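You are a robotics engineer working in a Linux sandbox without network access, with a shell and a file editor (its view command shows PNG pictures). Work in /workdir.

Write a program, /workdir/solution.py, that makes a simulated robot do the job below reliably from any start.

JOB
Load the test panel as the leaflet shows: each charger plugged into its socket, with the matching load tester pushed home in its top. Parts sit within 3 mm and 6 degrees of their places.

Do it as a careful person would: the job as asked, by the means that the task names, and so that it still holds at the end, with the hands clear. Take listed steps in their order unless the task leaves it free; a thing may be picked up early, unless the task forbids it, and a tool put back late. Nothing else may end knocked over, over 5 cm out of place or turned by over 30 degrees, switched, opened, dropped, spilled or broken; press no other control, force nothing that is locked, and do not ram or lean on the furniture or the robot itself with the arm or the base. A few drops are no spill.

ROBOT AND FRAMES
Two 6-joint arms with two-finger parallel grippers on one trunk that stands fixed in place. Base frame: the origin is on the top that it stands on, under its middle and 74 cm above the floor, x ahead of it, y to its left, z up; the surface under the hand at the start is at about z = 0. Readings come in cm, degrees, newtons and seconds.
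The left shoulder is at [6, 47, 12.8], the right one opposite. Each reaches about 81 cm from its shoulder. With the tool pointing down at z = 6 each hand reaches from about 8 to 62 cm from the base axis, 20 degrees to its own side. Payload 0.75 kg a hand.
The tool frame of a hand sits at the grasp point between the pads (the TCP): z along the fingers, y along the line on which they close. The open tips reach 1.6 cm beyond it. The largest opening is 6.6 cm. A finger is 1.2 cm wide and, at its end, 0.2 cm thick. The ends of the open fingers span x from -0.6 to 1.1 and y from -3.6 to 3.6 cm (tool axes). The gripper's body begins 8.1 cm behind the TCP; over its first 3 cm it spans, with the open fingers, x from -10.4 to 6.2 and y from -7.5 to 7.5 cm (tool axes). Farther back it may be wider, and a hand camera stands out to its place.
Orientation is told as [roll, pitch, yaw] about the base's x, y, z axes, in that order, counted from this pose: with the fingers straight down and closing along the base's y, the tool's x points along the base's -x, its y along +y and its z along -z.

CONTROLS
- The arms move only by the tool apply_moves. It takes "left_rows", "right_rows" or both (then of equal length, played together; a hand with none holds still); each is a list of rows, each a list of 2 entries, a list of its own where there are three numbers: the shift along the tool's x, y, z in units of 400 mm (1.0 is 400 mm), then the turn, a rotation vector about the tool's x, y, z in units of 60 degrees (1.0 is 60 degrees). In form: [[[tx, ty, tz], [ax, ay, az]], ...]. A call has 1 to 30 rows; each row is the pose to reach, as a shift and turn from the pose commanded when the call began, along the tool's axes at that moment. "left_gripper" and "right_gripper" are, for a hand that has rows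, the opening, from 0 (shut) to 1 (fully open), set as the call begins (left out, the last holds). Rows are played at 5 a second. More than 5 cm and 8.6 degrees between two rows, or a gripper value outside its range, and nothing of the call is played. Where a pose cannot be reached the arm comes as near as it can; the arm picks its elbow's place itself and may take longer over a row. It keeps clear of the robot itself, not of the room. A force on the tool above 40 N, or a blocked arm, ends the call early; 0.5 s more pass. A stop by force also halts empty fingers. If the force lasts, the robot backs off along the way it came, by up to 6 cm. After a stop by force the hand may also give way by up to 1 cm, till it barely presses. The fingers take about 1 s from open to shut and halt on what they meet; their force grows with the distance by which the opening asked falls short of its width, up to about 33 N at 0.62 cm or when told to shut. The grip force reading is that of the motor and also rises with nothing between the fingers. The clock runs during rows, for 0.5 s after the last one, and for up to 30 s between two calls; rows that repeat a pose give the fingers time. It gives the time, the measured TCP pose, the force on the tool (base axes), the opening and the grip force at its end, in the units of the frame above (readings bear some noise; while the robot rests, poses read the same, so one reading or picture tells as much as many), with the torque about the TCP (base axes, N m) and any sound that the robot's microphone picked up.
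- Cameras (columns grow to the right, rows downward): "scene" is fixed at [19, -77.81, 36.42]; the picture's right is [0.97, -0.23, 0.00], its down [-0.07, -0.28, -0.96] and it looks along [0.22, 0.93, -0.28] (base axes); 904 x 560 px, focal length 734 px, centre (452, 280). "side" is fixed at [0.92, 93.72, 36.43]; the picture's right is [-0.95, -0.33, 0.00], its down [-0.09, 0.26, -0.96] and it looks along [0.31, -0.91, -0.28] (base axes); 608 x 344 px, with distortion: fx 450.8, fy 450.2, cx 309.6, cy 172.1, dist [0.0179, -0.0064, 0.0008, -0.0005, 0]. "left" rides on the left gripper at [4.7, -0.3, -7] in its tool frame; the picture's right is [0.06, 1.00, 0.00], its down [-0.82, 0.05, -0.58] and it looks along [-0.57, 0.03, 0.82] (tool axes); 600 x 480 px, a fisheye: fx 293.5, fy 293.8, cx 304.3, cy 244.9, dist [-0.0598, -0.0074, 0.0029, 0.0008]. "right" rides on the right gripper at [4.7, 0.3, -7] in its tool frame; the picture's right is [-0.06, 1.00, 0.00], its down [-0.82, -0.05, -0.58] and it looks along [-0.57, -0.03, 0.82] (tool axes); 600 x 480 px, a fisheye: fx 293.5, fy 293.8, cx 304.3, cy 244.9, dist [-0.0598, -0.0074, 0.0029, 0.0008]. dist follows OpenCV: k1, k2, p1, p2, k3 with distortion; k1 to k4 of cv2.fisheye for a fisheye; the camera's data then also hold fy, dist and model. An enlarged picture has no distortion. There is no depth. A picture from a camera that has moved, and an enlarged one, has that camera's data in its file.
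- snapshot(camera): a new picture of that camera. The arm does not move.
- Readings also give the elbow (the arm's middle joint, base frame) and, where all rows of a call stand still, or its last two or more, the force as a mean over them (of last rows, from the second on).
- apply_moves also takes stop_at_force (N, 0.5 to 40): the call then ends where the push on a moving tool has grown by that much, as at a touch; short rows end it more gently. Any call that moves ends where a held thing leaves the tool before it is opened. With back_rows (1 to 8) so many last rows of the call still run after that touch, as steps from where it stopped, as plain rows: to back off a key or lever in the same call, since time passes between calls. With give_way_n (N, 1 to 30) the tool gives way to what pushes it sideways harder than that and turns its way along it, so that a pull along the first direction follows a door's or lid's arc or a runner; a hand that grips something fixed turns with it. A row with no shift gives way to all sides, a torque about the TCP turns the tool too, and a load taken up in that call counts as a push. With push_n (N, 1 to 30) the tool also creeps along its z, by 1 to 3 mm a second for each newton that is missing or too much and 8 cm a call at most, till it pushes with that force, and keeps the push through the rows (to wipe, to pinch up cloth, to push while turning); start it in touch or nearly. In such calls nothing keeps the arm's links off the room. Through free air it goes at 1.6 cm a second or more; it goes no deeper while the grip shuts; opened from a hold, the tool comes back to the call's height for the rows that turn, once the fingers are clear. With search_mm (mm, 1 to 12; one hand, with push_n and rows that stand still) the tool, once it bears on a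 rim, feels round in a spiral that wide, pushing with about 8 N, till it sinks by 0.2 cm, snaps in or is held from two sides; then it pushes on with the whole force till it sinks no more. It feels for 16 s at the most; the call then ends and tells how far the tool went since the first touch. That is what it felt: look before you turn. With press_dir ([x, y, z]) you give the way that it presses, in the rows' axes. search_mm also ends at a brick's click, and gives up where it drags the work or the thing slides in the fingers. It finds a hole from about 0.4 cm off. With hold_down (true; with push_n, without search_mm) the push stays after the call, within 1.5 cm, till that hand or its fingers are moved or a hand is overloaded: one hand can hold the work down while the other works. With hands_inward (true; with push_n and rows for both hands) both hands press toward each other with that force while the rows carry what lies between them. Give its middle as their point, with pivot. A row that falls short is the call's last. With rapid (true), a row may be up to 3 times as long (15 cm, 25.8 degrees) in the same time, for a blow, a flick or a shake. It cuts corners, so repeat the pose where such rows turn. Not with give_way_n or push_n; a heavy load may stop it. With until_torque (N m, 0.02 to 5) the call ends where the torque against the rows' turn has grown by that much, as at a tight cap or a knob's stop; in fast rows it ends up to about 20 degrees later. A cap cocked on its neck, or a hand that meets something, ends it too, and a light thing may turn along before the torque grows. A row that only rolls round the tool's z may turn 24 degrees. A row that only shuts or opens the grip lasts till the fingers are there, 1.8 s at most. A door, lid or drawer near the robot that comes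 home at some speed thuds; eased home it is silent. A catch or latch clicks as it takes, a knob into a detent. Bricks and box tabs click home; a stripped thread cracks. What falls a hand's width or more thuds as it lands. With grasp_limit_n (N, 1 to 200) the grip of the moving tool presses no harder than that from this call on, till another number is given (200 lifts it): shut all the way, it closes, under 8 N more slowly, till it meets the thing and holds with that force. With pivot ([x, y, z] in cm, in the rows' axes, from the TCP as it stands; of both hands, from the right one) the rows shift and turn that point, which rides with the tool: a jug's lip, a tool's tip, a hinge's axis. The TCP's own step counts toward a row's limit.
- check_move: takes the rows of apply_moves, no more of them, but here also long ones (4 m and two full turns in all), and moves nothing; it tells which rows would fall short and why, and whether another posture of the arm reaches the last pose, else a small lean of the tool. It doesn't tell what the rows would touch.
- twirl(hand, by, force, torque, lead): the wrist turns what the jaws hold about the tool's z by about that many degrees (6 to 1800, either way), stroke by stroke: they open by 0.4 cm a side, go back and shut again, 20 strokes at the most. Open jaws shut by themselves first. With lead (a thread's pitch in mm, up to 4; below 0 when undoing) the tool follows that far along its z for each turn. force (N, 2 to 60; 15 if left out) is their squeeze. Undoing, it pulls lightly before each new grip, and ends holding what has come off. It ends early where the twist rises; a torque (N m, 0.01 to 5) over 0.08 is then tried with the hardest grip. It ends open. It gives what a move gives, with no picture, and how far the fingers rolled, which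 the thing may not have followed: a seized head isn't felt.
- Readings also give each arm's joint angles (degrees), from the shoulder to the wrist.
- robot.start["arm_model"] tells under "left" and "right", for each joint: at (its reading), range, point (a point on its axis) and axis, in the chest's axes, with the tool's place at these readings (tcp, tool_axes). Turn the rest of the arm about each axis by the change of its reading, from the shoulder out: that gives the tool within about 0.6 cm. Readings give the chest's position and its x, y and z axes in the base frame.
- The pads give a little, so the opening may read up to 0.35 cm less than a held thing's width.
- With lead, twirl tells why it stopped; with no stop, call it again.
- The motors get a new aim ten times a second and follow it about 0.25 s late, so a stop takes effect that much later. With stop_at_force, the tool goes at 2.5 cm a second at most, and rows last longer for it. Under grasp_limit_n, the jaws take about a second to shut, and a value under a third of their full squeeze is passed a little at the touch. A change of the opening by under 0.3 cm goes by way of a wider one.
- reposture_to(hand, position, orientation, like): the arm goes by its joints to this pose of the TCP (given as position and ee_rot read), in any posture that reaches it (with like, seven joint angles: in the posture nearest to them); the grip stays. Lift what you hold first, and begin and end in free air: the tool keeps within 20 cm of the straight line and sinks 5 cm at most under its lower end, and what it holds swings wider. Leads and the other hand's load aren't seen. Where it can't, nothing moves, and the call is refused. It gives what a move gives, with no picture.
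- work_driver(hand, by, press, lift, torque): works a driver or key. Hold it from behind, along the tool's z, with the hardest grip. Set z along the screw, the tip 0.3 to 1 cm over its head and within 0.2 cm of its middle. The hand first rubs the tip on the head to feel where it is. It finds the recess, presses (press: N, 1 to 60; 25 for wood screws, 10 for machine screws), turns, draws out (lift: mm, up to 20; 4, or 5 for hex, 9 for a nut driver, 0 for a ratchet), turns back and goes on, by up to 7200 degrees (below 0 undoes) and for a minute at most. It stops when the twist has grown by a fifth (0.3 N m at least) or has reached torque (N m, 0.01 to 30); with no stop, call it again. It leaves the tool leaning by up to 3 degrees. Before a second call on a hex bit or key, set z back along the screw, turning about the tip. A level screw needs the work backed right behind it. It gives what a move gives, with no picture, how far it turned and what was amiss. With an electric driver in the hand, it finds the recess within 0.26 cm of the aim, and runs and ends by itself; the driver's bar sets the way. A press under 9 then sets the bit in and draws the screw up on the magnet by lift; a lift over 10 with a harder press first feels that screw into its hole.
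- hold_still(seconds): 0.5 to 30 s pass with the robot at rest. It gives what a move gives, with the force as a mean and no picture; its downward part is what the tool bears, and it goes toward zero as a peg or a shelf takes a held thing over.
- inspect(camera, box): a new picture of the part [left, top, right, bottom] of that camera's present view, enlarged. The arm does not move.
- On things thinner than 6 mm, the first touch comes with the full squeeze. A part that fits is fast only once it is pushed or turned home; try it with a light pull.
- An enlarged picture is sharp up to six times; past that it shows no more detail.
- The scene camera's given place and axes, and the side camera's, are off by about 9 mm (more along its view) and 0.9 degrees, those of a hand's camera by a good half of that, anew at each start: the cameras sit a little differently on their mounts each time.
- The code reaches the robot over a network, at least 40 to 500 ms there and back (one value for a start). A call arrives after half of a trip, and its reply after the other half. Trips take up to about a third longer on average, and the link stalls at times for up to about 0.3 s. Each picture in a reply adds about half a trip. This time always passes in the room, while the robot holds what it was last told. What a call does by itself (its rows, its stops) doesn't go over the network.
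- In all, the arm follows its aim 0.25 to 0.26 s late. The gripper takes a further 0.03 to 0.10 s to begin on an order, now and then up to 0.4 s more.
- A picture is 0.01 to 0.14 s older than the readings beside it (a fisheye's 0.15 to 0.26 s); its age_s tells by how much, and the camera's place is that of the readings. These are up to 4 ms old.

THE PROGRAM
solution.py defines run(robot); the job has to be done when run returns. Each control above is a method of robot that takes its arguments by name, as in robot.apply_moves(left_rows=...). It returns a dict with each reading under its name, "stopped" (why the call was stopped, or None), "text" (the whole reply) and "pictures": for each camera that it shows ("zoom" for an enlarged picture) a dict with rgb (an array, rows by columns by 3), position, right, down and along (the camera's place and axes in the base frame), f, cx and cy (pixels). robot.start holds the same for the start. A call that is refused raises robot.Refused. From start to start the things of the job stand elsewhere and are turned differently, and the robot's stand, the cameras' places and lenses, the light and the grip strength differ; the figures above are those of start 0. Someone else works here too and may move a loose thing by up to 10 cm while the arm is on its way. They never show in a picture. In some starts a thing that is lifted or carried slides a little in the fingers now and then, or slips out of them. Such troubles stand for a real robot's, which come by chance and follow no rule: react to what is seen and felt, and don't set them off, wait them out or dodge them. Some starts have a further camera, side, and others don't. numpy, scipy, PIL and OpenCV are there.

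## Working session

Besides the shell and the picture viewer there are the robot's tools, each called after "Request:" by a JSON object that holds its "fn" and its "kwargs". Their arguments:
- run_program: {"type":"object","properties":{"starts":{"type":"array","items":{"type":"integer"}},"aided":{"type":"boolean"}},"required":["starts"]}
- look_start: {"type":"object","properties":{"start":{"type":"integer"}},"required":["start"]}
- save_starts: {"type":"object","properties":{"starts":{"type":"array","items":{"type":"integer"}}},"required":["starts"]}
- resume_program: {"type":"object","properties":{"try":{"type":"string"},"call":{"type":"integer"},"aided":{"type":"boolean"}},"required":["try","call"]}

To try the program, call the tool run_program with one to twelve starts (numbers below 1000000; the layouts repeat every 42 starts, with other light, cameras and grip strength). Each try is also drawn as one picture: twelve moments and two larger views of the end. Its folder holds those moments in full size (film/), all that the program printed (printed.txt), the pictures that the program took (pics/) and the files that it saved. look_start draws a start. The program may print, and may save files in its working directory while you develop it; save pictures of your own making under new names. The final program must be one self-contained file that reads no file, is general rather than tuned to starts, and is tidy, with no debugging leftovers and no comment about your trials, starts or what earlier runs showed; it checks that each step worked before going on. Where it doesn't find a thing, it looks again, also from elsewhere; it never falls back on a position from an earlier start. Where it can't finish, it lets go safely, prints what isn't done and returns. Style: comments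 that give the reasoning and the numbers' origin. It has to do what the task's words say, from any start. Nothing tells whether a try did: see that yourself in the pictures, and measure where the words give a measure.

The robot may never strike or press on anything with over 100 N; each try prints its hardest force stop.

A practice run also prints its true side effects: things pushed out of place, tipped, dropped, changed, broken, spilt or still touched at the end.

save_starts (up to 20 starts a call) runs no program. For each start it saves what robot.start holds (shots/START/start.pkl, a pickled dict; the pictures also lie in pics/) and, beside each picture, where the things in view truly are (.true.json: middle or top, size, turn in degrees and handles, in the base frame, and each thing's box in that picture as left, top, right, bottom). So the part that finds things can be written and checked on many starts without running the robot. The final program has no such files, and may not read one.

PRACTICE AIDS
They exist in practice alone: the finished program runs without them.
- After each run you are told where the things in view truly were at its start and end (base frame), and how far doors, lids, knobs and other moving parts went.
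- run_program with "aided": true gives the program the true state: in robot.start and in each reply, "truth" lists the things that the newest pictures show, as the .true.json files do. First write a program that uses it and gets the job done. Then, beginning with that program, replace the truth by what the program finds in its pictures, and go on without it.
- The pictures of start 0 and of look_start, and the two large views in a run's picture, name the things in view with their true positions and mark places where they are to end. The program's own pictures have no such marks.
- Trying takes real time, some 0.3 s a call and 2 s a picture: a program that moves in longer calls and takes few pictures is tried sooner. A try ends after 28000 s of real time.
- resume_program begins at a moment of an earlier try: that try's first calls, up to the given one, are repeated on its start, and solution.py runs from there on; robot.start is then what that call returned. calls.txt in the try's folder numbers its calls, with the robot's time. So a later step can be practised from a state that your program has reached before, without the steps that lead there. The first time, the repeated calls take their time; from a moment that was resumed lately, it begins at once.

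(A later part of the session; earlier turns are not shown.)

```bash
cd /workdir; cat src/80_planning.py src/50_motion.py
```

```text
# ---------------------------------------------------------------- choosing grasps
# Choices are weighed by costs: 1 is a slight drawback, and 4 is as bad as handling the part once more.

PAD = np.array([0.3, 0, 0.7])  # the middle of the pads in the tool's frame
FINGERTIP = np.array([0.35, 0, 1.65])
HALF_TURNS = spin(Z, [0, 180])  # a part looks and fits the same either way round
LEAST_ROOM = 0.85  # leaves the fingers 0.25 cm and the rest of the hand 0.85 cm
LIFT, BACK_OFF = 4.0, 5.0


def backed_off(tools, distance=BACK_OFF):
    """Fingers come and go half way between their own direction and the vertical."""
    return moved(tools, distance * unit(Z - tools[..., :3, 2]))


class Grasps:
    """Ways to grip a part: the tool's poses in the part's frame, widths gripped, openings before, and costs."""

    def __init__(self, rows, least_reserve=1.0, least_room=LEAST_ROOM):
        self.frames, self.widths, self.openings, self.costs = map(np.array, zip(*rows))
        self.least_reserve, self.least_room = least_reserve, least_room


def grasp_row(model, closing, coming, pad, shallow, play, cost):
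    """The fingers come from one direction and close along another, with the pads short of a point in the body."""
    width = 2 * model.half @ np.abs(closing)
    return pose(axes_from(-coming, closing), pad) @ shift(*-PAD - shallow * Z), width, width + play, cost


def usual_grasps(model):
    """Across the width or the thickness, from the top end or tilted from it.

    The pads go a little above the body's middle; other spots, and shallower holds that keep the tips
    off the bench, cost something.
    """
    spots = ((0.5, 0, 0), (0.5, 0.35, 0.15), (0.5, 0.7, 0.8), (1.3, 0.2, 0.5))
    return Grasps(grasp_row(model, closing, turn(closing * tilt) @ Z, height * Z, shallow, 1.2, cost)
                  for closing in (X, -X, Y, -Y) for tilt in range(-126, 127, 6) for height, shallow, cost in spots)


def cramped_grasps(part):
    """For a part that lies against something: steep, shallow, with little play, near its ends or end to end.

    If that has failed before, the fingers may brush what is round it; the arm is soft enough for that.
    """
    model, up, rows = part.model, part.frame[2, :3], []
    depths = (0.9, 0.3) if model.kind == "charger" else (0.3, -0.1)  # of the pads' middle under the part's top
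    for closing in np.concatenate([np.eye(3), -np.eye(3)]):
        steep = unit(up - closing * (closing @ up))
        for tilt in (0, -15, 15, -30, 30) if abs(closing @ up) < 0.75 else ():
            coming = turn(closing * tilt) @ steep
            for height, depth in itertools.product((0, -0.9, 0.9, -1.7, 1.7), depths):
                to_surface = np.min((model.half - height * Z * np.sign(coming)) / np.maximum(np.abs(coming), 1e-6))
                # End to end, a fingertip just fits between a charger's pins.
                if not closing[2] or (model.kind == "charger" and height == tilt == 0 and depth < 0.5):
                    rows += [grasp_row(model, closing, coming, height * Z, max(to_surface - depth, 0), play,
                                       4.5 - depth - 2 * play + abs(height) / 2) for play in (1.2, 0.6)]
    return Grasps(rows, least_room=LEAST_ROOM - 0.25 * min(part.failures, 3))


class Site:
    """What each grasp costs an arm at one spot, where it has a choice between a few variants of each.

    The joints' reserve is rated at once. The room round the hand is dear to work out, so that is added
    only for grasps that are in the running.
    """

    def __init__(self, arm, grasps, tools, solids, extra=0.0):
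        self.arm, self.grasps, self.tools, self.solids = arm, grasps, tools, solids
        self.costs, self.checked = np.full(tools.shape[:2], np.inf), np.zeros(tools.shape[1], bool)
        sensible = (tools[..., 2, 2] < -0.15) & (np.abs(tools[..., 2, 1]) < 0.8)  # the fingers point downward
        some = tools[sensible]
        reserve = arm.reserve(arm.chain.solve(np.array([some, moved(some, LIFT * Z), backed_off(some)]))).min(0)
        self.costs[sensible] = np.where(reserve > grasps.least_reserve, 12 / (np.maximum(reserve, 0) + 4), np.inf)
        self.costs += extra

    def check(self, indices):
        indices = indices[~self.checked[indices]]
        self.checked[indices] = True
        for opening in np.unique(self.grasps.openings[indices]):
            chosen = indices[self.grasps.openings[indices] == opening]
            variants, columns = np.nonzero(np.isfinite(self.costs[:, chosen]))
            tools = self.tools[variants, chosen[columns]]
            if len(tools):
                postures = self.arm.chain.solve(np.concatenate([tools, backed_off(tools)]))
                room = self.arm.room(postures, self.solids, opening, limit=2.2).reshape(2, -1).min(0)
                foot_room = self.arm.foot_room(postures, opening).reshape(2, -1).min(0)
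                tightness = 1.5 * np.maximum(2 - room, 0) ** 2 + 3 * np.maximum(self.arm.wariness - foot_room, 0)
                self.costs[variants, chosen[columns]] += np.where(room > self.grasps.least_room, tightness, np.inf)

    def variant(self, index):
        return np.argmin(self.costs[:, index])


class Carry:
    """The cheapest grasp that serves an arm at all the given sites."""

    def __init__(self, *sites):
        self.sites, self.arm, self.grasps = sites, sites[0].arm, sites[0].grasps
        self.index, self.cost = None, self.totals().min()  # only a lower bound so far

    def totals(self):
        return self.grasps.costs + sum(site.costs.min(0) for site in self.sites)

    def settle(self):
        while True:
            totals = self.totals()
            order = np.argsort(totals)[:25]
            self.index, self.cost = order[0], totals[order[0]]
            if np.isinf(self.cost) or all(site.checked[self.index] for site in self.sites):
                return self
            for site in self.sites:
                site.check(order[np.isfinite(self.totals()[order])])

    @property
    def grasp(self):
        return self.grasps.frames[self.index]

    @property
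    def width(self):
        return self.grasps.widths[self.index]

    @property
    def opening(self):
        return self.grasps.openings[self.index]

    def tool(self, site):
        """The tool's pose at the first site (0) or the last (-1)."""
        return self.sites[site].tools[self.sites[site].variant(self.index), self.index]

    @property
    def goal(self):
        """Where the part ends."""
        return self.tool(-1) @ inverse(self.grasp)


def cheapest(carries):
    best = min(carries, key=lambda carry: carry.cost).settle()
    return min([best] + [carry.settle() for carry in carries if carry.cost < best.cost], key=lambda carry: carry.cost)


class Planner:
    """Works out which hand takes a part, how, and whether it has to lay it down on the way."""

    REGRIP = 4.0

    def __init__(self, arms, bench):
        self.arms, self.bench = arms, bench
        self.grasps = {model: usual_grasps(model) for model in MODELS.values()}
        self.failed = []  # the arm and tool pose of each carry that went wrong; ones like them cost more

    def pick_site(self, arm, part, grasps=None):
        """Beside something tall the hand may be out of square; the part turns square as the fingers shut."""
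        skews = spin(X, [0, -8, 8, -15, 15])
        if grasps:
            skews = np.concatenate(spin(Z, [0, -15, 15])[:, None] @ skews)
        grasps = grasps or self.grasps[part.model]
        tools = part.frame @ grasps.frames @ (shift(*PAD) @ skews @ shift(*-PAD))[:, None]
        extra = apart(skews, pose())[1][:, None] / 5
        for failed_arm, failed_tool in self.failed:
            distance, angle = apart(tools, failed_tool)
            extra = extra + (failed_arm is arm) * (distance < 2.5) * np.maximum(2 - angle / 20, 0)
        return Site(arm, grasps, tools, self.bench.solids([part]), extra)

    def rest_site(self, arm, part, frame, grasps=None):
        grasps = grasps or self.grasps[part.model]
        return Site(arm, grasps, (frame @ HALF_TURNS)[:, None] @ grasps.frames, self.bench.solids([part]))

    def seat_site(self, arm, part, seat, grasps=None):
        """A slanted hand bends under its push, most of all where it slants across the arm's own plane."""
        site = self.rest_site(arm, part, seat, grasps)
        fingers, across = site.tools[..., :3, 2], unit(np.cross(seat[:3, 3] - arm.chain.shoulder, Z))
        site.costs += (angle_between(fingers, -Z) / 32) ** 2 + 2 * (fingers @ across) ** 2
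        return site

    def rests(self, part, lean=0):
        """Poses in which the part can be laid down: on free bench that both arms reach, or on a free socket."""
        panel, solids = self.bench.calibration.panel(), self.bench.solids([part])
        spots = level_grid((10, -20), (46, 40), 0, 2).reshape(-1, 3)
        local = apply(inverse(panel), spots)
        off_cable = (local[:, 0] < 0) | (local[:, 1] > 8)  # the panel's cable runs back and to the right
        spots = spots[off_cable & (least_clearance(spots[:, None] + Z, solids, 6) > 5.5)]
        places = []
        for spot in sorted(spots, key=lambda spot: abs(spot[1]) + 0.3 * spot[0]):
            if len(places) < 4 and all(norm(spot - other) > 7 for other in places):
                places.append(spot)
        if not lean:
            taken = [other.place for other in self.bench.parts if other is not part]
            places += [socket for socket in apply(panel, SOCKETS) if all(norm(socket - other) > 6 for other in taken)]
        sides = [spin(axis, 90 - lean) for axis in (Y, X)]
        return [moved(spin(Z, yaw) @ side, place - apply(side, part.model.points)[:, 2].min() * Z)
                for place in places for yaw in range(0, 360, 45) for side in sides]

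    def direct(self, part, seat):
        return cheapest([Carry(self.pick_site(arm, part), self.seat_site(arm, part, seat)) for arm in self.arms])

    def by_way_of_rest(self, part, seat, firsts, limit=np.inf):
        """The first leg of the cheapest way with a rest, if that costs less than the limit.

        `firsts` are the sites where the part can be had. Rests are tried in the order of their lower bounds.
        """
        seats = [self.seat_site(arm, part, seat) for arm in self.arms]
        options = []
        for frame in self.rests(part):
            there = [Carry(site, self.rest_site(site.arm, part, frame, site.grasps)) for site in firsts]
            if min(carry.cost for carry in there) < limit:
                onward = [Carry(self.rest_site(site.arm, part, frame), site) for site in seats]
                options.append((sum(min(carry.cost for carry in leg) for leg in (there, onward)), there, onward))
        best, feasible = None, 0
        for bound, there, onward in sorted(options, key=lambda option: option[0]):
            if bound >= limit or feasible == 8:
                break
            first = cheapest(there)
            cost = first.cost + (cheapest(onward).cost if first.cost < limit else 0)
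            feasible += np.isfinite(cost)
            if cost < limit:
                best, limit = first, cost
        return best

    def held(self, arm):
        """The grasp that an arm has now. It is never quite the one planned, so it gets looser limits."""
        return Grasps([(inverse(arm.hold), arm.gap, arm.gap + 1.2, 0)], -2.0, LEAST_ROOM - 0.2)

    def aim(self, arm, frame):
        """The tool's pose that brings the held part to a pose, one way round or the other."""
        carry = Carry(self.rest_site(arm, arm.part, frame, self.held(arm))).settle()
        if np.isinf(carry.cost):
            raise Setback(f"the {arm.part} has slid too far in the fingers")
        return carry.tool(0)

    def way_out(self, arm, seat):
        """Where to lay down a held part that cannot be seated as it is held.

        If the hand cannot lay it flat, it sets it down aslant, as low as it can, and the part tips flat from there.
        """
        here = Site(arm, self.held(arm), arm.tool[None, None], [])
        here.costs[:], here.checked[:] = 0, True
        carry = self.by_way_of_rest(arm.part, seat, [here])
        for lean in (15, 30, 45, 60, 90):
            if carry is not None and np.isfinite(carry.cost):
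                break
            carry = cheapest([Carry(self.rest_site(arm, arm.part, frame, here.grasps))
                              for frame in self.rests(arm.part, lean)])
        return carry.goal

    def plan(self, part, seat):
        """The next carry for a part on its way to its seat, and whether it ends there."""
        direct = self.direct(part, seat)
        if direct.cost > self.REGRIP + 3:  # two carries cost at least 3 between them
            picks = [Carry(self.pick_site(arm, part)).settle() for arm in self.arms]
            if min(carry.cost for carry in picks) > 4:
                picks += [Carry(self.pick_site(arm, part, cramped_grasps(part))).settle() for arm in self.arms]
            picks = [carry.sites[0] for carry in picks if np.isfinite(carry.cost)]
            first = picks and self.by_way_of_rest(part, seat, picks, direct.cost - self.REGRIP)
            if first:
                return first, False
        return (direct, True) if np.isfinite(direct.cost) else (None, False)


# ---------------------------------------------------------------- moving among things

class Setback(Exception):
    """A step did not go as planned; the robot takes a new look and tries again."""


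class Part:
    """A charger or a tester, where it was last seen, and the socket at which it is seated, if any."""

    def __init__(self, model, frame):
        self.model, self.frame, self.socket = model, frame, None
        self.snapped, self.pushes, self.failures = False, 0, 0

    def __str__(self):
        return f"{self.model.colour} {self.model.kind}"

    @property
    def place(self):
        return self.frame[:3, 3]

    def solids(self):
        return [piece.at(self.frame) for piece in self.model.pieces]


class Bench:
    """What is known to stand on the bench."""

    # Until the things are found, all room counts as taken up to the leaflet's height, and from a little
    # beyond where the hands start.
    UNSEEN = 27.0

    def __init__(self, calibration, shoulders):
        self.calibration, self.floor = calibration, self.UNSEEN
        self.furniture, self.leaflet, self.parts = {"wall": box((58, -150, 0), (150, 150, 150))}, None, []
        # The trunk's foot with its post, which leans back, and each arm's plate, turret, shoulder and rear box.
        self.robot = [column((0, 0), 5.6, 6), column((0, 0), 4, 14), bar(12 * Z, 62 * Z - 27 * X, 3)]
        for x, y, _ in shoulders:
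            self.robot += [column((x, y), 10, 1.2), column((x, y), 6.6, 8), column((x, y), 5, 16),
                           box((x - 21, y - 7, 0), (x, y + 7, 6.5))]

    def panel_solid(self):
        return box(np.r_[-PANEL_HALF, -PANEL_HEIGHT], np.r_[PANEL_HALF, 0]).at(self.calibration.panel())
< truncated lines 304-365 >
...  return self.motors.solve(read_pose) + self.calibration.offsets(self.hand)

    @property
    def joints(self):
        return self.true_joints(self.read_pose())

    @property
    def tool(self):
        return self.chain.forward(self.joints)

    @property
    def load(self):
        return self.tool @ self.hold

    @property
    def snapped(self):
        """Whether a part was heard to snap home, and not to pop out again, since the fingers last shut."""
        return self.heard.rfind("snap") > self.heard.rfind("pop")

    @property
    def lag(self):
        """By how much each joint's aim lies beyond where sag and friction have left it."""
        return self.motors.solve(self.aim) - self.joints

    def reset_aim(self):
        self.aim = self.read_pose()  # the pose last commanded, in the readings' frame
        self.ways, self.lead = np.zeros(6), np.zeros(6)  # how each joint last turned, and its aim's lead for that

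    # -- where it can go

    def reserve(self, joints):
        """How far the true joint angles keep from their limits."""
        read = joints - self.calibration.offsets(self.hand)
        return np.minimum(read - JOINT_LOW, JOINT_HIGH - read).min(-1)

    def solids(self):
        elbow, wrist, tool = self.chain.links(self.joints)
        return gripper_solids(tool, self.gap) + [bar(self.chain.shoulder, elbow, 3.5), bar(elbow, wrist, 3.2)]

    def foot_room(self, joints, gap):
        """For a stack of postures, how far the hand keeps from the robot's own guard, which goes by the readings."""
        tools = self.motors.forward(joints - self.calibration.offsets(self.hand))
        points = apply(tools, np.concatenate([finger_points(gap), HAND_POINTS]))
        return least_clearance(points, [self.foot], self.GUARD + 6) - self.GUARD

    def room(self, joints, solids, gap, load=None, limit=5.0):
        """For a stack of postures, how far the arm and its load keep from the solids, the bench and itself."""
        elbow, wrist, tools = self.chain.links(joints)
        tips = apply(tools, finger_points(gap) if load is None else np.concatenate([finger_points(gap), load]))
        hand = apply(tools, HAND_POINTS)
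        forearm = elbow[:, None] + np.linspace(0, 1, 11)[:, None] * (wrist - elbow)[:, None]
        upper, reach = unit(elbow - self.chain.shoulder)[:, None], hand - self.chain.shoulder
        least = norm(reach - upper * np.clip(dot(reach, upper), 0, 30)[..., None]).min(1) - 4.5
        for points, girth in ((tips, -self.FINGER_ALLOWANCE), (hand, 0), (forearm, 4)):
            gaps = np.minimum(least_clearance(points, solids, limit + girth), points[..., 2].min(1) - self.bench.floor)
            least = np.minimum(least, gaps - girth)
        least = np.minimum(least, self.foot_room(joints, gap))
        # A small thing's corner could slip between the hand's points, so corners are tried the other way round.
        spikes = np.concatenate([solid.points for solid in solids])
        spikes = spikes[norm(spikes[:, None] - tools[::3, :3, 3]).min(1) < 30]
        if len(spikes):
            least = np.minimum(least, least_clearance(apply(inverse(tools), spikes), HAND_SOLIDS, limit))
        return least

    def raised(self, joints, rise, back=0.0):
        """The posture with the hand drawn back along its fingers and lifted, and pulled in if it must be."""
        tool = moved(self.chain.forward(joints) @ shift(0, 0, -back), rise * Z)
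        wrist = apply(tool, -WRIST * Z) - self.chain.shoulder
        allowed = np.sqrt(max(58.0 ** 2 - wrist[2] ** 2, 1))
        tool = moved(tool, -unit(wrist * (1, 1, 0)) * max(norm(wrist[:2]) - allowed, 0))
        offsets = self.calibration.offsets(self.hand)
        return np.clip(self.chain.solve(tool), JOINT_LOW + offsets, JOINT_HIGH + offsets)

    def route(self, goal):
        """A clear way to the goal's joint angles, as closely spaced postures with the room round each.

        It is the shortest way through a few lifted and a few scattered postures; legs are tested only
        when a way needs them. Near its ends it may be as tight as the ends themselves are.
        """
        solids = self.bench.solids(without=[self.part]) + self.other.solids()
        load = None if self.part is None else apply(self.hold, self.part.model.points)
        ends = np.array([self.joints, goal])
        end_room, end_places = self.room(ends, solids, self.gap, load), self.chain.forward(ends)[:, :3, 3]
        nodes = list(ends) + [self.raised(end, *lift) for end in ends
                              for lift in ((3, 0), (7, 0), (13, 0), (22, 0), (1, 6), (9, 9))]
        dice = np.random.default_rng(0)
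        nodes += [self.raised(ends[0] + dice.random(6) * (goal - ends[0]) + dice.normal(0, 12, 6), dice.uniform(8, 30))
                  for _ in range(30)]
        nodes = np.array(nodes)
        lengths = norm((nodes[:, None] - nodes) * self.SWEEP) + 2
        legs = {}
        for _ in range(150):
            total, before = dijkstra(lengths, indices=0, return_predecessors=True)
            if np.isinf(total[1]):
                break
            way = [1]
            while way[0] != 0:
                way.insert(0, before[way[0]])
            for a, b in zip(way, way[1:]):
                if (a, b) not in legs:
                    postures = np.linspace(nodes[a], nodes[b], int(lengths[a, b] / 1.5) + 2)
                    room = self.room(postures, solids, self.gap, load)
                    places = self.chain.forward(postures)[:, None, :3, 3]
                    away = norm(places - end_places)
                    needed = np.minimum((end_room - 0.25 + 0.3 * np.maximum(away - 6, 0)).min(1), self.BERTH)
                    height = np.minimum((end_places[:, 2] - 0.5 + 0.4 * np.maximum(away - 4, 0)).min(1), self.CRUISE)
                    if np.any(room < needed) or np.any(places[:, 0, 2] < height):
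                        lengths[a, b] = np.inf
                        break
                    legs[a, b] = postures, room
            else:
                return [np.concatenate(pieces) for pieces in zip(*(legs[pair] for pair in zip(way, way[1:])))]
        raise Setback(f"the {self.hand} arm finds no clear way")

    # -- moving

    def play(self, aims, **options):
        """Send commanded poses as rows. Returns why the robot stopped early, if it did."""
        for first in range(0, len(aims), 30):
            batch = aims[first:first + 30]
            twists = [to_twist(inverse(self.aim) @ aim) for aim in batch]
            rows = [[(twist[:3] / 40).tolist(), (twist[3:] / 60).tolist()] for twist in twists]
            reply = self.robot.apply_moves(**{f"{self.hand}_rows": rows}, **options)
            self.senses.update(reply)
            self.heard += str(reply.get("heard", ""))
            self.aim = batch[-1]
            short = reply.get(f"{self.hand} hand out of reach, approached as far as the arm can")
            self.wariness += 0.7 * ("robot's body" in str(short))
            if reply["stopped"] or short or "push_n" in options:
                self.reset_aim()  # the robot has chosen a new aim near where it is
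                return reply["stopped"] or short
        return None

    def follow(self, postures, pace, rest=0):
        """Go through closely spaced postures at a pace in cm a row.

        Each joint's aim leads it by what its friction takes, on top of whatever other lag is seen now.
        Rows are at most 4.5 cm and 7.5 degrees apart, a little inside what the robot takes.
        """
        ways = [self.ways]
        for step in np.diff(postures, axis=0):
            ways.append(np.where(np.abs(step) > 0.035, np.sign(step), ways[-1]))
        load = np.outer(norm((self.chain.links(postures)[1] - self.chain.shoulder)[:, :2]), self.STICK_PER_CM)
        leads = ways * (self.STICK + load) - load
        leads[0] = self.lead
        path = postures + self.lag - self.lead + leads
        self.ways, self.lead = ways[-1], leads[-1]
        aims = self.motors.forward(path)
        distance, angle = apart(aims[1:], aims[:-1])
        pace = np.broadcast_to(pace, len(aims))[1:]
        clock = np.r_[0, np.cumsum(np.maximum(distance / pace, angle / np.minimum(7.5, 3.5 * pace)) + 1e-6)]
        ticks = np.linspace(0, clock[-1], int(clock[-1]) + 2)[1:]
        aims = list(self.motors.forward(np.column_stack([np.interp(ticks, clock, joint) for joint in path.T])))
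        stopped = self.play(aims + aims[-1:] * rest)
        if stopped:
            raise Setback(f"the {self.hand} arm was stopped: {stopped}")

    def slide(self, target, tolerance=np.inf, pace=0.8):
        """Move the TCP in a straight line, and on while friction leaves it short. Returns by how much it misses."""
        for _ in range(3):
            self.follow(self.chain.solve(between(self.tool, target, np.linspace(0, 1, 8))), pace)
            miss = apart(self.tool, target)[0]
            if miss < tolerance:
                break
        return miss

    def travel(self, goal, rest=0):
        """Go to a posture on a clear way, slowly where it is tight."""
        postures, room = self.route(goal)
        pace = np.clip(0.8 * ndimage.minimum_filter1d(room, 5), 0.8, 4.0 if self.part is None else 3.0)
        self.follow(postures, pace, rest)

    def park(self):
        """Wait high up by the own shoulder, out of the other arm's way."""
        goal = self.chain.solve(pose(HAND_DOWN, (27, 50 * self.side, 34)))
        if norm((goal - self.joints) * self.SWEEP) > 8:
            self.travel(goal)

    def grip(self, gap):
        self.play([self.aim] * 2, **{f"{self.hand}_gripper": min(float(gap) / OPEN, 1.0)})

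    def wait(self, seconds):
        self.senses.update(self.robot.hold_still(seconds=seconds))

    # -- looking

    def vantage(self, target, direction, distance, roll=None, without=()):
        """A clear posture that sees the target from about that direction and distance, and how far off it is.

        The target is kept in the picture's upper half, where the fingers do not reach.
        """
        ahead = axes_from(direction, (0.1, 1, 0.05))
        directions = np.array([ahead @ turn(around * Z) @ turn(off * X) @ Z for off in (0, 10, 20, 32, 45)
                               for around in range(0, 360 if off else 1, 45)])
        hiders = self.bench.solids(without) + (self.other.solids() if self.other.part else [])
        eyes = [(target + way * distance * factor, angle_between(way, direction) / 12 + 4 * abs(factor - 1))
                for way in directions for factor in (0.85, 1, 1.25, 1.6)]
        eyes = [(eye, miss) for eye, miss in eyes if not any(solid.hides(eye, target, -0.1) for solid in hiders)]
        if not eyes:
            return None, np.inf
        places, misses = map(np.array, zip(*eyes))
        rolls, lifts = np.meshgrid(np.arange(-165, 181, 30.0), (8.0, 22.0, 34.0))
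        rolls, lifts = rolls.ravel(), lifts.ravel()
        cameras = pose(axes_from(target - places, (1, 0.01, -0.3)), places)[:, None] @ spin(Z, rolls) @ spin(X, -lifts)
        postures = self.chain.solve(cameras.reshape(-1, 4, 4) @ inverse(self.eye))
        misses = (misses[:, None] + np.abs(lifts - 22) / 20).ravel()
        costs = misses + norm((postures - self.joints) * self.SWEEP) / 60
        if roll is not None:
            costs += np.abs(postures[:, 5] - roll) / 40
        solids = self.bench.solids() + self.other.solids()
        order = np.argsort(costs)
        order = order[(self.reserve(postures) > 3)[order] & (self.chain.forward(postures)[order, 2, 3] > self.CRUISE)]
        for first in range(0, min(len(order), 900), 60):
            batch = order[first:first + 60]
            clear = batch[self.room(postures[batch], solids, self.gap, limit=3.5) > 3]
            if len(clear):
                return postures[clear[0]], misses[clear[0]]
        return None, np.inf

    def look(self, at=None, width=None):
        """A picture from this hand: the whole view, or so many cm of it round a point."""
        if at is None:
            data = self.robot.snapshot(camera=self.hand)["pictures"][self.hand]
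        else:
            view = Picture(self.robot.start["pictures"][self.hand], self.tool @ self.eye)
            half = np.clip(view.focal[0] * np.arctan(width / 2 / norm(at - view.eye)), 45, 200)
            middle = np.clip(view.project(at), half + 2, view.size - half - 2)
            data = self.robot.inspect(camera=self.hand, box=[int(v) for v in np.r_[middle - half, middle + half]])
            data = data["pictures"]["zoom"]
        return self.picture(data)

    def picture(self, data):
        picture = Picture(data)
        picture.read_tool = picture.frame @ inverse(self.nominal_eye)
        picture.arm, picture.gap, picture.others = self, self.gap, self.other.solids() + self.solids()[-2:]
        picture.load = [] if self.part is None else [piece.at(self.hold) for piece in self.part.model.pieces]
        self.place(picture)
        return picture

    def place(self, picture):
        """Give a picture the camera pose and the colours that the calibration now implies."""
        picture.rgb = (picture.raw * self.gain).astype(np.float32)
        picture.tool = self.chain.forward(self.true_joints(picture.read_tool))
        picture.frame = picture.tool @ self.eye
        picture.blockers = finger_solids(picture.tool, picture.gap) + picture.others
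        picture.blockers += [piece.at(picture.tool) for piece in picture.load]

    def find_mount(self, picture):
        """Calibrate the camera on its mount by where it sees its own fingers."""
        tool, camera = picture.tool, picture.frame
        picture.blockers = []
        found = max((fit([picture], FingersModel(picture.gap), tool @ shift(dx, dy, 0), camera,
                         [1, 1, 1, 2, 2, 2], [0.6, 0.3, 0.15, 0.08], prior=tool)
                     for dx in (-0.8, 0, 0.8) for dy in (-0.6, 0, 0.6)), key=lambda result: result.support)
        seen = inverse(found.frame) @ camera
        if found.support > 0.5:
            self.calibration.add(lambda: to_twist(inverse(self.eye) @ seen),
                                 found.covariance + np.diag([0.03 ** 2] * 3 + [0.1 ** 2] * 3))
        self.place(picture)
        return found.support > 0.5

    def learn(self, picture, panel_fit, pivot):
        """Calibrate by a picture in which the panel was fitted about the given pivot."""
        seen, pivot = (inverse(picture.frame) @ frame for frame in (panel_fit.frame, pivot))
        read = self.motors.solve(picture.read_tool)

        def miss():
            camera = self.chain.forward(read + self.calibration.offsets(self.hand)) @ self.eye
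            return to_twist(inverse(pivot) @ inverse(camera) @ self.calibration.panel() @ inverse(seen) @ pivot)
        # What the model leaves unexplained is about 0.07 cm and 0.15 degrees.
        noise = 2 * panel_fit.covariance + np.diag([0.08 ** 2] * 3 + [0.17 ** 2] * 3)
        return self.calibration.add(miss, noise)
```

```bash
cd /workdir; sed -n 36,112p src/50_motion.py; cat src/70_looking.py
```

```text
        self.furniture, self.leaflet, self.parts = {"wall": box((58, -150, 0), (150, 150, 150))}, None, []
        # The trunk's foot with its post, which leans back, and each arm's plate, turret, shoulder and rear box.
        self.robot = [column((0, 0), 5.6, 6), column((0, 0), 4, 14), bar(12 * Z, 62 * Z - 27 * X, 3)]
        for x, y, _ in shoulders:
            self.robot += [column((x, y), 10, 1.2), column((x, y), 6.6, 8), column((x, y), 5, 16),
                           box((x - 21, y - 7, 0), (x, y + 7, 6.5))]

    def panel_solid(self):
        return box(np.r_[-PANEL_HALF, -PANEL_HEIGHT], np.r_[PANEL_HALF, 0]).at(self.calibration.panel())

    def props(self, without=()):
        """What a part can rest on besides the bench itself, the panel first."""
        return ([self.panel_solid(), self.furniture["tray"], self.furniture["rack"]]
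                + [part.solids()[0] for part in self.parts if part not in without])

    def solids(self, without=()):
        solids = self.robot + list(self.furniture.values())
        if self.calibration.knows_panel:
            solids.append(self.panel_solid())
        return solids + [solid for part in self.parts if part not in without for solid in part.solids()]


class Arm:
    """One arm. Its callers speak of true poses; it turns them into rows and works off the sag."""

    # About how far, in cm, a degree of each joint carries the hand.
    SWEEP = np.array([0.8, 0.8, 0.7, 0.35, 0.35, 0.22])
    # The fingers are known and placed better than the rest, so they may come this much closer to things.
    FINGER_ALLOWANCE = 0.6
    # The arm trails its aim by a quarter of a second and cuts corners, hence this berth on longer ways.
    BERTH = 2.5
    # On its way the TCP keeps this high, so that it and its load pass over loose things wherever they lie.
    CRUISE = 12.0
    # Friction holds a joint till its aim has passed it by this much. These are the least values that the
    # readings show; the shoulder has more for each cm of reach, and sags by as much again.
    STICK, STICK_PER_CM = np.array([0.05, 0.45, 0.4, 0.05, 0.2, 0.1]), np.array([0, 0.011, 0, 0, 0, 0])
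    # As check_move tells, the robot stops its hand 6.4 to 8 cm short of a box round the arm's foot.
    GUARD, GUARDED = 6.4, box((-4.8, -3, 0), (3.8, 3, 5.4))

    def __init__(self, robot, hand, bench, senses):
        self.robot, self.hand, self.bench, self.senses = robot, hand, bench, senses
        self.calibration = bench.calibration
        self.motors, self.chain = Chain(robot.start, hand), Chain(robot.start, hand, bench.calibration)
        self.side = np.sign(self.chain.shoulder[1])
        self.foot = self.GUARDED.at(shift(*self.chain.shoulder[:2], 0))
        self.wariness = 1.8  # the room it likes to keep from that guard; more once the guard has stopped it
        self.reset_aim()
        self.nominal_eye = inverse(self.aim) @ Picture(robot.start["pictures"][hand]).frame
        self.part, self.hold = None, None  # what it holds, and that thing's pose in the tool's frame
        self.other, self.heard = None, ""
        self.gain = np.ones(3)  # takes out its camera's brightness and colour cast

    # -- what it reads

    def reading(self, name):
        return self.senses[f"{self.hand}_{name}"]

    def read_pose(self):
        angles = Rotation.from_euler("xyz", self.reading("ee_rot"), degrees=True)
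        return pose(angles.as_matrix() @ HAND_DOWN, self.reading("position"))

    @property
    def gap(self):
        return self.reading("finger_gap")

    @property
    def eye(self):
        return self.nominal_eye @ self.calibration.mount(self.hand)

    def true_joints(self, read_pose):
        return self.motors.solve(read_pose) + self.calibration.offsets(self.hand)

    @property
    def joints(self):
        return self.true_joints(self.read_pose())

    @property


# ---------------------------------------------------------------- looking round

def direction(azimuth, elevation):
    return turn(azimuth * Z) @ turn(-elevation * Y) @ X


class Scout:
    """Takes the hand cameras to good places and keeps the bench's model up to date."""

    def __init__(self, arms, bench):
        self.arms, self.bench, self.calibration = arms, bench, bench.calibration
        self.pictures = []  # the wide views of the survey
        self.calibrated = False

    def go_to_see(self, target, way, distance, arms=None, **wishes):
        """Bring the better placed camera to where it sees the target. Returns that arm, if there is one."""
        options = []
        for arm in arms or self.arms:
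            posture, miss = arm.vantage(target, way, distance, **wishes)
            if posture is not None:
                options.append((miss + norm(target - arm.chain.shoulder) / 30, arm.hand, arm, posture))
        if not options:
            return None
        _, _, arm, posture = min(options)
        if arm.other.part is None:
            arm.other.park()
        arm.travel(posture, rest=3)  # the rest lets the arm and the late picture come to a stand
        return arm

    def sight_panel(self, picture):
        """Fit the panel in a picture and calibrate by it. Tells whether that was possible."""
        calibration, pivot = self.calibration, pose(place=picture.tool[:3, 3])
        expected = calibration.panel()
        view = picture.among(self.bench.solids(), expected[:3, 3], 18)
        view.blockers = [solid for solid in view.blockers if solid.clearance(apply(expected, [-Z]))[0] > 0]
        found = Fit(expected)
        if calibration.knows_panel:
            found = fit([view], PanelModel(), expected, pivot, [1, 1, 1, 2, 2, 2], [0.8, 0.4, 0.2, 0.1])
        if found.support < 0.72 and self.bench.floor == Bench.UNSEEN:
            spread = [3, 3, 3, 5, 5, 5]
            rough = max((fit([picture], PanelModel(False), guess, pivot, spread, [1.5, 1, 0.5])
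                         for guess in guess_panel(picture)), key=lambda result: result.support * result.count)
            found = fit([picture], PanelModel(), rough.frame, pivot, spread, [0.4, 0.2, 0.1])
        if found.support < 0.65 or found.count < (120 if calibration.knows_panel else 380):
            return False
        if not calibration.knows_panel:
            calibration.values[-3:] = *found.frame[:2, 3], heading(found.frame[:3, 0])
            calibration.knows_panel = True
        learnt = picture.arm.learn(picture, found, pivot)
        picture.arm.place(picture)
        return learnt

    def wide_view(self, target, way, distance, arms=None, **wishes):
        """Add a view to the survey. Tells whether it also served to calibrate the arm."""
        arm = self.go_to_see(target, way, distance, arms, **wishes)
        if arm is None:
            return False
        self.pictures.append(arm.look())
        return self.sight_panel(self.pictures[-1])

    def calibrate(self):
        """Find the panel and learn from it how each arm and camera is off."""
        for arm in self.arms:
            if not arm.find_mount(arm.picture(arm.robot.start["pictures"][arm.hand])):
                arm.grip(OPEN)
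                arm.find_mount(arm.look())
            arm.slide(arm.chain.forward(arm.raised(arm.joints, max(34 - arm.tool[2, 3], 1))), pace=3.0)
        for arm in self.arms:
            for x, y in ((27, 0), (30, 18), (18, 8), (42, 5), (30, -15)):
                if not self.calibration.knows_panel:
                    self.wide_view(np.array([x, y * arm.side, 5]), direction(90 * arm.side, 65), 42, [arm])
            if not self.calibration.knows_panel:
                continue
            # Views from differing sides and with the wrist rolled far both ways tell the joints' offsets apart.
            views = ((90, 55, 0), (140, 50, 100), (60, 60, -80), (110, 80, -130), (170, 50, 30),
                     (100, 45, 130), (70, 70, 60), (130, 65, -40))
            good = 0
            for azimuth, elevation, roll in views:
                if good < 5:
                    good += self.wide_view(self.calibration.panel()[:3, 3], direction(azimuth * arm.side, elevation),
                                           38, [arm], roll=roll)
            if good < 3:
                raise Setback(f"the {arm.hand} camera does not make out the panel")
        if not self.calibration.knows_panel:
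            raise Setback("the panel is not to be seen")
        self.balance()
        self.calibrated = True

    def sweep(self, slant, thorough):
        """Wide views of the bench from above, if need be into its corners, and of the panel from the sides."""
        spots = [(14, -25), (42, -25), (46, 0), (48, 22), (46, 46), (28, 50), (18, 32), (12, 12)]
        if thorough:
            spots += [(-4, 20), (-4, -20), (28, -50), (55, -40)]
        for x, y in spots:
            self.wide_view(np.array([x, y, 0.0]), direction(60 * slant + 4 * y, 88 - 12 * slant), 42)
        for y, azimuth in ((20, 170), (0, 90), (-22, -160), (-26, -50)):
            self.wide_view(apply(self.calibration.panel(), (4, y, 0)), direction(azimuth + 25 * slant, 58), 34)

    def balance(self):
        """Scale each camera's colours so that the panel's top has its usual blue-grey."""
        points = apply(self.calibration.panel(), np.outer(np.arange(-11, 12), Y))
        for arm in self.arms:
            own = [picture for picture in self.pictures if picture.arm is arm]
            colours = [colours[seen] for colours, seen in (lay_on(picture, points) for picture in own)]
            if own:
                arm.gain = arm.gain * PANEL_COLOUR / np.median(np.concatenate(colours), 0)
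            for picture in own:
                arm.place(picture)

    def find_furniture(self):
        """Put the leaflet, the tray and the rack into the bench's model. Tells whether all were clear."""
        bench, solids, clear = self.bench, self.bench.robot + [self.bench.panel_solid()], True
        bench.furniture.update({name: solid.at(self.calibration.panel()) for name, solid in FIXTURES.items()})
        for model in FURNITURE:
            found = find_furniture(self.pictures, model, solids)
            clear &= found.support > 0.5  # they reach 0.67 and more
            if found.support > 0.5 or model.name not in bench.furniture:
                bench.furniture[model.name] = model.solid.at(found.frame)
                if model.name == "leaflet":
                    bench.leaflet = found.frame
            solids.append(bench.furniture[model.name])
        return clear

    def find_parts(self, wanted):
        """Find the loose parts anew; `wanted` lists their models. Tells whether all were found."""
        bench, doubts = self.bench, []
        bench.parts = [part for part in bench.parts if part.socket is not None]
        sights = [Sight(picture, bench) for picture in self.pictures]
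        models = list(dict.fromkeys(wanted))

        def missing(model):
            return wanted.count(model) - sum(part.model is model and part.socket is None for part in bench.parts)

        def is_new(found, model):
            return all(norm(part.place - found.frame[:3, 3]) > model.half[0] for part in bench.parts)
        for model, places in zip(models, likely_places(sights, bench, [model.colour for model in models])):
            for place in places:
                if missing(model) > 0:
                    found = locate(sights, model, place)
                    if found.sure() and is_new(found, model):
                        bench.parts.append(Part(model, found.frame))
                    else:
                        doubts.append((found.merit, len(doubts), Part(model, found.frame)))
        for merit, _, part in sorted(doubts, reverse=True):
            if merit > 0.2 and missing(part.model) > 0:
                found = self.look_closely(part)
                if found.merit > 0.45 and is_new(found, part.model):
                    bench.parts.append(Part(part.model, found.frame))
        return not any(missing(model) > 0 for model in wanted)

    def look_closely(self, part):
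        """Take enlarged views of a part from several sides till its pose is beyond doubt."""
        nearest = min(self.arms, key=lambda arm: norm(arm.chain.shoulder - part.place))
        azimuth = heading(nearest.chain.shoulder - part.place)
        sights, found = [], Find(part.frame)
        for swing, elevation in ((50, 55), (-50, 55), (180, 75), (110, 50), (-110, 50)):
            arm = self.go_to_see(part.place, direction(azimuth + swing, elevation), 24, without=[part])
            if arm is not None:
                sights.append(Sight(arm.look(part.place, 15), self.bench, without=[part]))
            if arm is not None and len(sights) > 1:
                found = locate(sights, part.model, part.place, part.frame)
                if found.merit < 0.25 or found.sure():
                    break
        return found

    def glance(self, arm, part):
        """The part's pose by one picture from where the arm is, or None if it is not there."""
        sight = Sight(arm.look(part.place, 12), self.bench, without=[part])
        # One picture tells little about depth and tilt, so those stay much as they were.
        found = fit([sight.picture.among(sight.solids, part.place, 6)], part.model, part.frame, shift(*part.place),
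                    [0.4, 0.4, 0.06, 0.7, 0.7, 2], [0.7, 0.45, 0.25, 0.15])
        painted, whole = silhouette([sight], part.model, found.frame, part.place)
        if found.support < (0.3 if painted > 0.45 * whole - 1 else 0.62):
            return None
        return found.frame if found.support > 0.5 else part.frame

    def see_from_the_side(self, holder):
        """The free hand's picture, if it can get one, of what the other holds, from about the line of the grip."""
        place, across = holder.load[:3, 3], holder.tool[:3, 1]
        across = across * np.sign(across @ (holder.other.chain.shoulder - place))
        arm = self.go_to_see(place, direction(heading(across), 25), 24, [holder.other], without=[holder.part])
        if arm is None:
            return []
        self.sight_panel(arm.look())
        picture = arm.look(place, 14).among(self.bench.solids([holder.part]), place, 6)
        arm.park()
        return [picture]

    def read_leaflet(self):
        """For each socket, the models of the charger and of the tester that belong there."""
        plan = self.bench.leaflet @ PlanModel.ON_LEAFLET
        for azimuth, elevation in ((180, 45), (215, 45), (150, 55), (180, 70)):
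            arm = self.go_to_see(plan[:3, 3], self.bench.leaflet[:3, :3] @ direction(azimuth, elevation), 27)
            layout = arm and read_plan(arm.look(plan[:3, 3], 22), plan)
            if layout:
                return layout
        raise Setback("the leaflet cannot be read")
```

```bash
cd /workdir; cat dev/loads.py dev/ld.py dev/t54.py dev/drop.py dev/brief.sh; ls -la tmp/*.pkl | head -30; ls runs/034_start182
```

```text
# loads.py RUN... : replay tapes and keep what each see_load saw
import sys,glob,pickle,copy,numpy as np
sys.path.insert(0,'/workdir/dev')
from harness import Tape
for d in sorted(sum([glob.glob(f'/workdir/runs/{a}*') for a in sys.argv[1:]],[])):
    name=d.split('/')[-1]
    m=dict(__name__='old'); exec(open(d+'/solution.py').read(),m)
    m['_S']['log']=open('/dev/null','w'); robot=m['_S']['robot']=Tape(None,name,out=None); job=m['_S']['job']=m['Job'](robot)
    out=[]; cur={}
    def keep(p): return dict(raw=p.raw,gain=p.arm.gain,size=p.size,focal=p.focal,centre=p.centre,fisheye=p.fisheye,frame=p.frame,tool=p.tool,gap=p.gap,blockers=[(s.points,s.planes) for s in p.blockers])
    A,H,S=m['Arm'],m['Handler'],m['Scout']
    look,see,side,pick=A.look,H.see_load,S.see_from_the_side,H.pick
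    def look2(a,*x,**k):
        p=look(a,*x,**k)
        if cur.get('on') and 'own' not in cur: cur['own']=p
        return p
    def side2(s,h):
        r=side(s,h); cur['side']=[keep(p) for p in r]; return r
    def pick2(s,p,c):
        pick(s,p,c); c.arm.first_hold=c.arm.hold; c.arm.k=0
    def see2(s,a):
        cur.clear(); cur['on']=1; n=robot.n; h=a.hold; r=see(s,a); cur['on']=0
        out.append(dict(run=name,n=n+1,colour=a.part.model.colour,own=keep(cur['own']),side=cur.get('side',[]),hold=h,first=a.first_hold,k=a.k,after=a.hold,truth=robot.old[n+1][2].get('truth'))); a.k+=1; return r
    A.look,H.see_load,S.see_from_the_side,H.pick=look2,see2,side2,pick2
    try: job.work()
    except BaseException as e: print(name,repr(e)[:80])
    pickle.dump(out,open(f'/workdir/tmp/loads_{name}.pkl','wb')); print(name,len(out))
import glob,pickle,numpy as np
exec(''.join(open(f).read() for f in sorted(glob.glob('/workdir/src/*.py'))))
cv2.setNumThreads(1)
np.set_printoptions(precision=2,suppress=True,linewidth=170)
def pic(d):
    p=Picture.__new__(Picture); p.__dict__.update(d); p.rgb=(d['raw']*d['gain']).astype(np.float32); p.blockers=[Solid(*b) for b in d['blockers']]; return p
def loads(pat='*'):
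    for f in sorted(glob.glob(f'/workdir/tmp/loads_{pat}*.pkl')):
        for e in pickle.load(open(f,'rb')):
            e['own']=pic(e['own']); e['side']=[pic(p) for p in e['side']]; e['model']=MODELS[e['colour']]; yield e
def draw(p,model,frames,size=420):
    im=np.clip(p.rgb,0,255).astype(np.uint8).copy()
    for fr,c in zip(frames,[(255,0,0),(0,255,255),(255,255,0)]):
        rows=model.edges(apply(inverse(fr),p.eye)); pts=apply(fr,rows[:,:3]); pts=pts[p.shows(pts)]
        for u,v in p.project(pts): cv2.circle(im,(int(u),int(v)),2,c,-1)
    return cv2.resize(im,(size,size),interpolation=cv2.INTER_AREA)
exec(open('/workdir/dev/ld.py').read())
from types import SimpleNamespace as N
import sys
for e in list(loads(sys.argv[1])):
    if not e['side']: continue
    own=e['own']; out=f"{e['run'][9:]} {e['n']} {e['colour'][:3]} k{e['k']}"; res=[]
    for p in (pose(),spin(Y,25)@shift(.3,0,-.5),spin(Y,-50),shift(.4,0,-1)):
        h=e['hold'] if e['n']!=175 else e['first']
        arm=N(look=lambda *a:own,load=own.tool@h,hold=shift(*PAD)@p@shift(*-PAD)@h,part=N(model=e['model']))
        H=Handler(N(see_from_the_side=lambda a:e['side'],bench=None),None); ok=H.see_load(arm); res.append(arm.hold)
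        if len(res)==1: d=to_twist(shift(*-PAD)@arm.hold@inverse(h)@shift(*PAD)); out+=f" {'' if ok else 'X'}{d[[0,2,4]].round(1)}"
        else: d=apart(arm.hold,res[0]); out+=f" {'' if ok else 'X'}{d[0]:.1f}/{d[1]:.0f}"
    print(out)

# ---- injected drops
_D = dict(n={'charger': 0, 'tester': 0})
@_wrap(Arm, 'travel')
def _(old, a, goal, rest=0):
    if a.part is not None:
        if 'rng' not in _D: _D['rng'] = np.random.default_rng(int(abs(_S['robot'].start['left_position'][0]) * 1000)); _D['at'] = {'charger': _D['rng'].choice(8, 2, replace=False) + 1, 'tester': _D['rng'].choice(7, 2, replace=False) + 1}
        k = a.part.model.kind; _D['n'][k] += 1
        if _D['n'][k] in _D['at'][k]:
            postures, room = a.route(goal); m = max(2, int(len(postures) * _D['rng'].uniform(0.1, 1.1)))
            a.follow(postures[:m], 3.0); g = a.gap; print('DROP', a.part, a.load[:3, 3].round(1)); a.grip(min(g + 1, OPEN)); a.grip(0)
            raise Setback('dropped')
    return old(a, goal, rest)
# only the lines where something happened, each cut short
python3 /workdir/dev/sum.py $1 | sed -E 's/ \| miss [0-9./]*//g; s/ \| close! [a-z]+ +[0-9.]+ [0-9.]+ m0\.[0-3][0-9] l[-0-9.]+//g; s/ \| [0-9]+ side [0-9./]+ 0\.[0-3][0-9]? [0-4]\.[0-9]//g; s/ \| glance 0\.[345][0-9]( \||$)/\1/g; s/ \| 4:no [-0-9.]+ [0-9]+s \| plain:S [-0-9.]+ [0-9]+s/ | 2nd/; s/Setback: (the )?/!/g; s/ \| [0-9]+ heard thud[a-z, ]*//; s/ \| [0-9]+ !dropped//; s/ \| [0-9]+ stop: stopped in row [0-9]+ \([a-z ]+\): / | /g; s/; the commanded pose[^|]*//g' | grep -vE '^[0-9]+ ... . . (rest|seat) [^|]*(\| 4:S [^|]*)?$|^[0-9]+ parts True|^$' | cut -c1-${2:-330} | uniq | head -${3:-70}
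-rw-r--r-- 1 agent agent  1915174 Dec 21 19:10 tmp/colours.pkl
-rw-r--r-- 1 agent agent 33848865 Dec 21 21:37 tmp/glances_017_start0.pkl
-rw-r--r-- 1 agent agent 31667484 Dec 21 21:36 tmp/glances_017_start8.pkl
-rw-r--r-- 1 agent agent 29482429 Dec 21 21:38 tmp/glances_019_start19.pkl
-rw-r--r-- 1 agent agent 32757308 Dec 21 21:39 tmp/glances_019_start27.pkl
-rw-r--r-- 1 agent agent 29482440 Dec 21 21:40 tmp/glances_019_start42.pkl
-rw-r--r-- 1 agent agent 38217245 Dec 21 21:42 tmp/glances_019_start82.pkl
-rw-r--r-- 1 agent agent  8649324 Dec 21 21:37 tmp/loads_017_start0.pkl
-rw-r--r-- 1 agent agent 20541929 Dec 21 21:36 tmp/loads_017_start8.pkl
-rw-r--r-- 1 agent agent 18379657 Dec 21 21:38 tmp/loads_019_start19.pkl
-rw-r--r-- 1 agent agent 28109857 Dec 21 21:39 tmp/loads_019_start27.pkl
-rw-r--r-- 1 agent agent 18379656 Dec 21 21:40 tmp/loads_019_start42.pkl
-rw-r--r-- 1 agent agent 18379643 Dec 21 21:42 tmp/loads_019_start82.pkl
-rw-r--r-- 1 agent agent  8672019 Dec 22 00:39 tmp/loads_029_start132.pkl
-rw-r--r-- 1 agent agent 10840426 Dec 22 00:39 tmp/loads_029_start137.pkl
-rw-r--r-- 1 agent agent 17335329 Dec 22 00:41 tmp/loads_029_start142.pkl
-rw-r--r-- 1 agent agent 24928718 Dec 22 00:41 tmp/loads_029_start143.pkl
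-rw-r--r-- 1 agent agent 32572556 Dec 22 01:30 tmp/loads_032_start128.pkl
-rw-r--r-- 1 agent agent 27139008 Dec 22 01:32 tmp/loads_032_start149.pkl
-rw-r--r-- 1 agent agent 24968605 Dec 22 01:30 tmp/loads_032_start157.pkl
-rw-r--r-- 1 agent agent 29319362 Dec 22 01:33 tmp/loads_032_start159.pkl
-rw-r--r-- 1 agent agent     2124 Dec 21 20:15 tmp/parts_0.pkl
-rw-r--r-- 1 agent agent     2124 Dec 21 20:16 tmp/parts_1.pkl
-rw-r--r-- 1 agent agent     2124 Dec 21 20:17 tmp/parts_11.pkl
-rw-r--r-- 1 agent agent     2124 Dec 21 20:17 tmp/parts_18.pkl
-rw-r--r-- 1 agent agent     2124 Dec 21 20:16 tmp/parts_2.pkl
-rw-r--r-- 1 agent agent     2124 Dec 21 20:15 tmp/parts_21.pkl
-rw-r--r-- 1 agent agent     2124 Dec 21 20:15 tmp/parts_30.pkl
-rw-r--r-- 1 agent agent     2124 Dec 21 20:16 tmp/parts_35.pkl
-rw-r--r-- 1 agent agent     2124 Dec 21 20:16 tmp/parts_38.pkl
calls.txt
film
film.png
log.txt
pics
printed.txt
solution.py
tape.pkl
```

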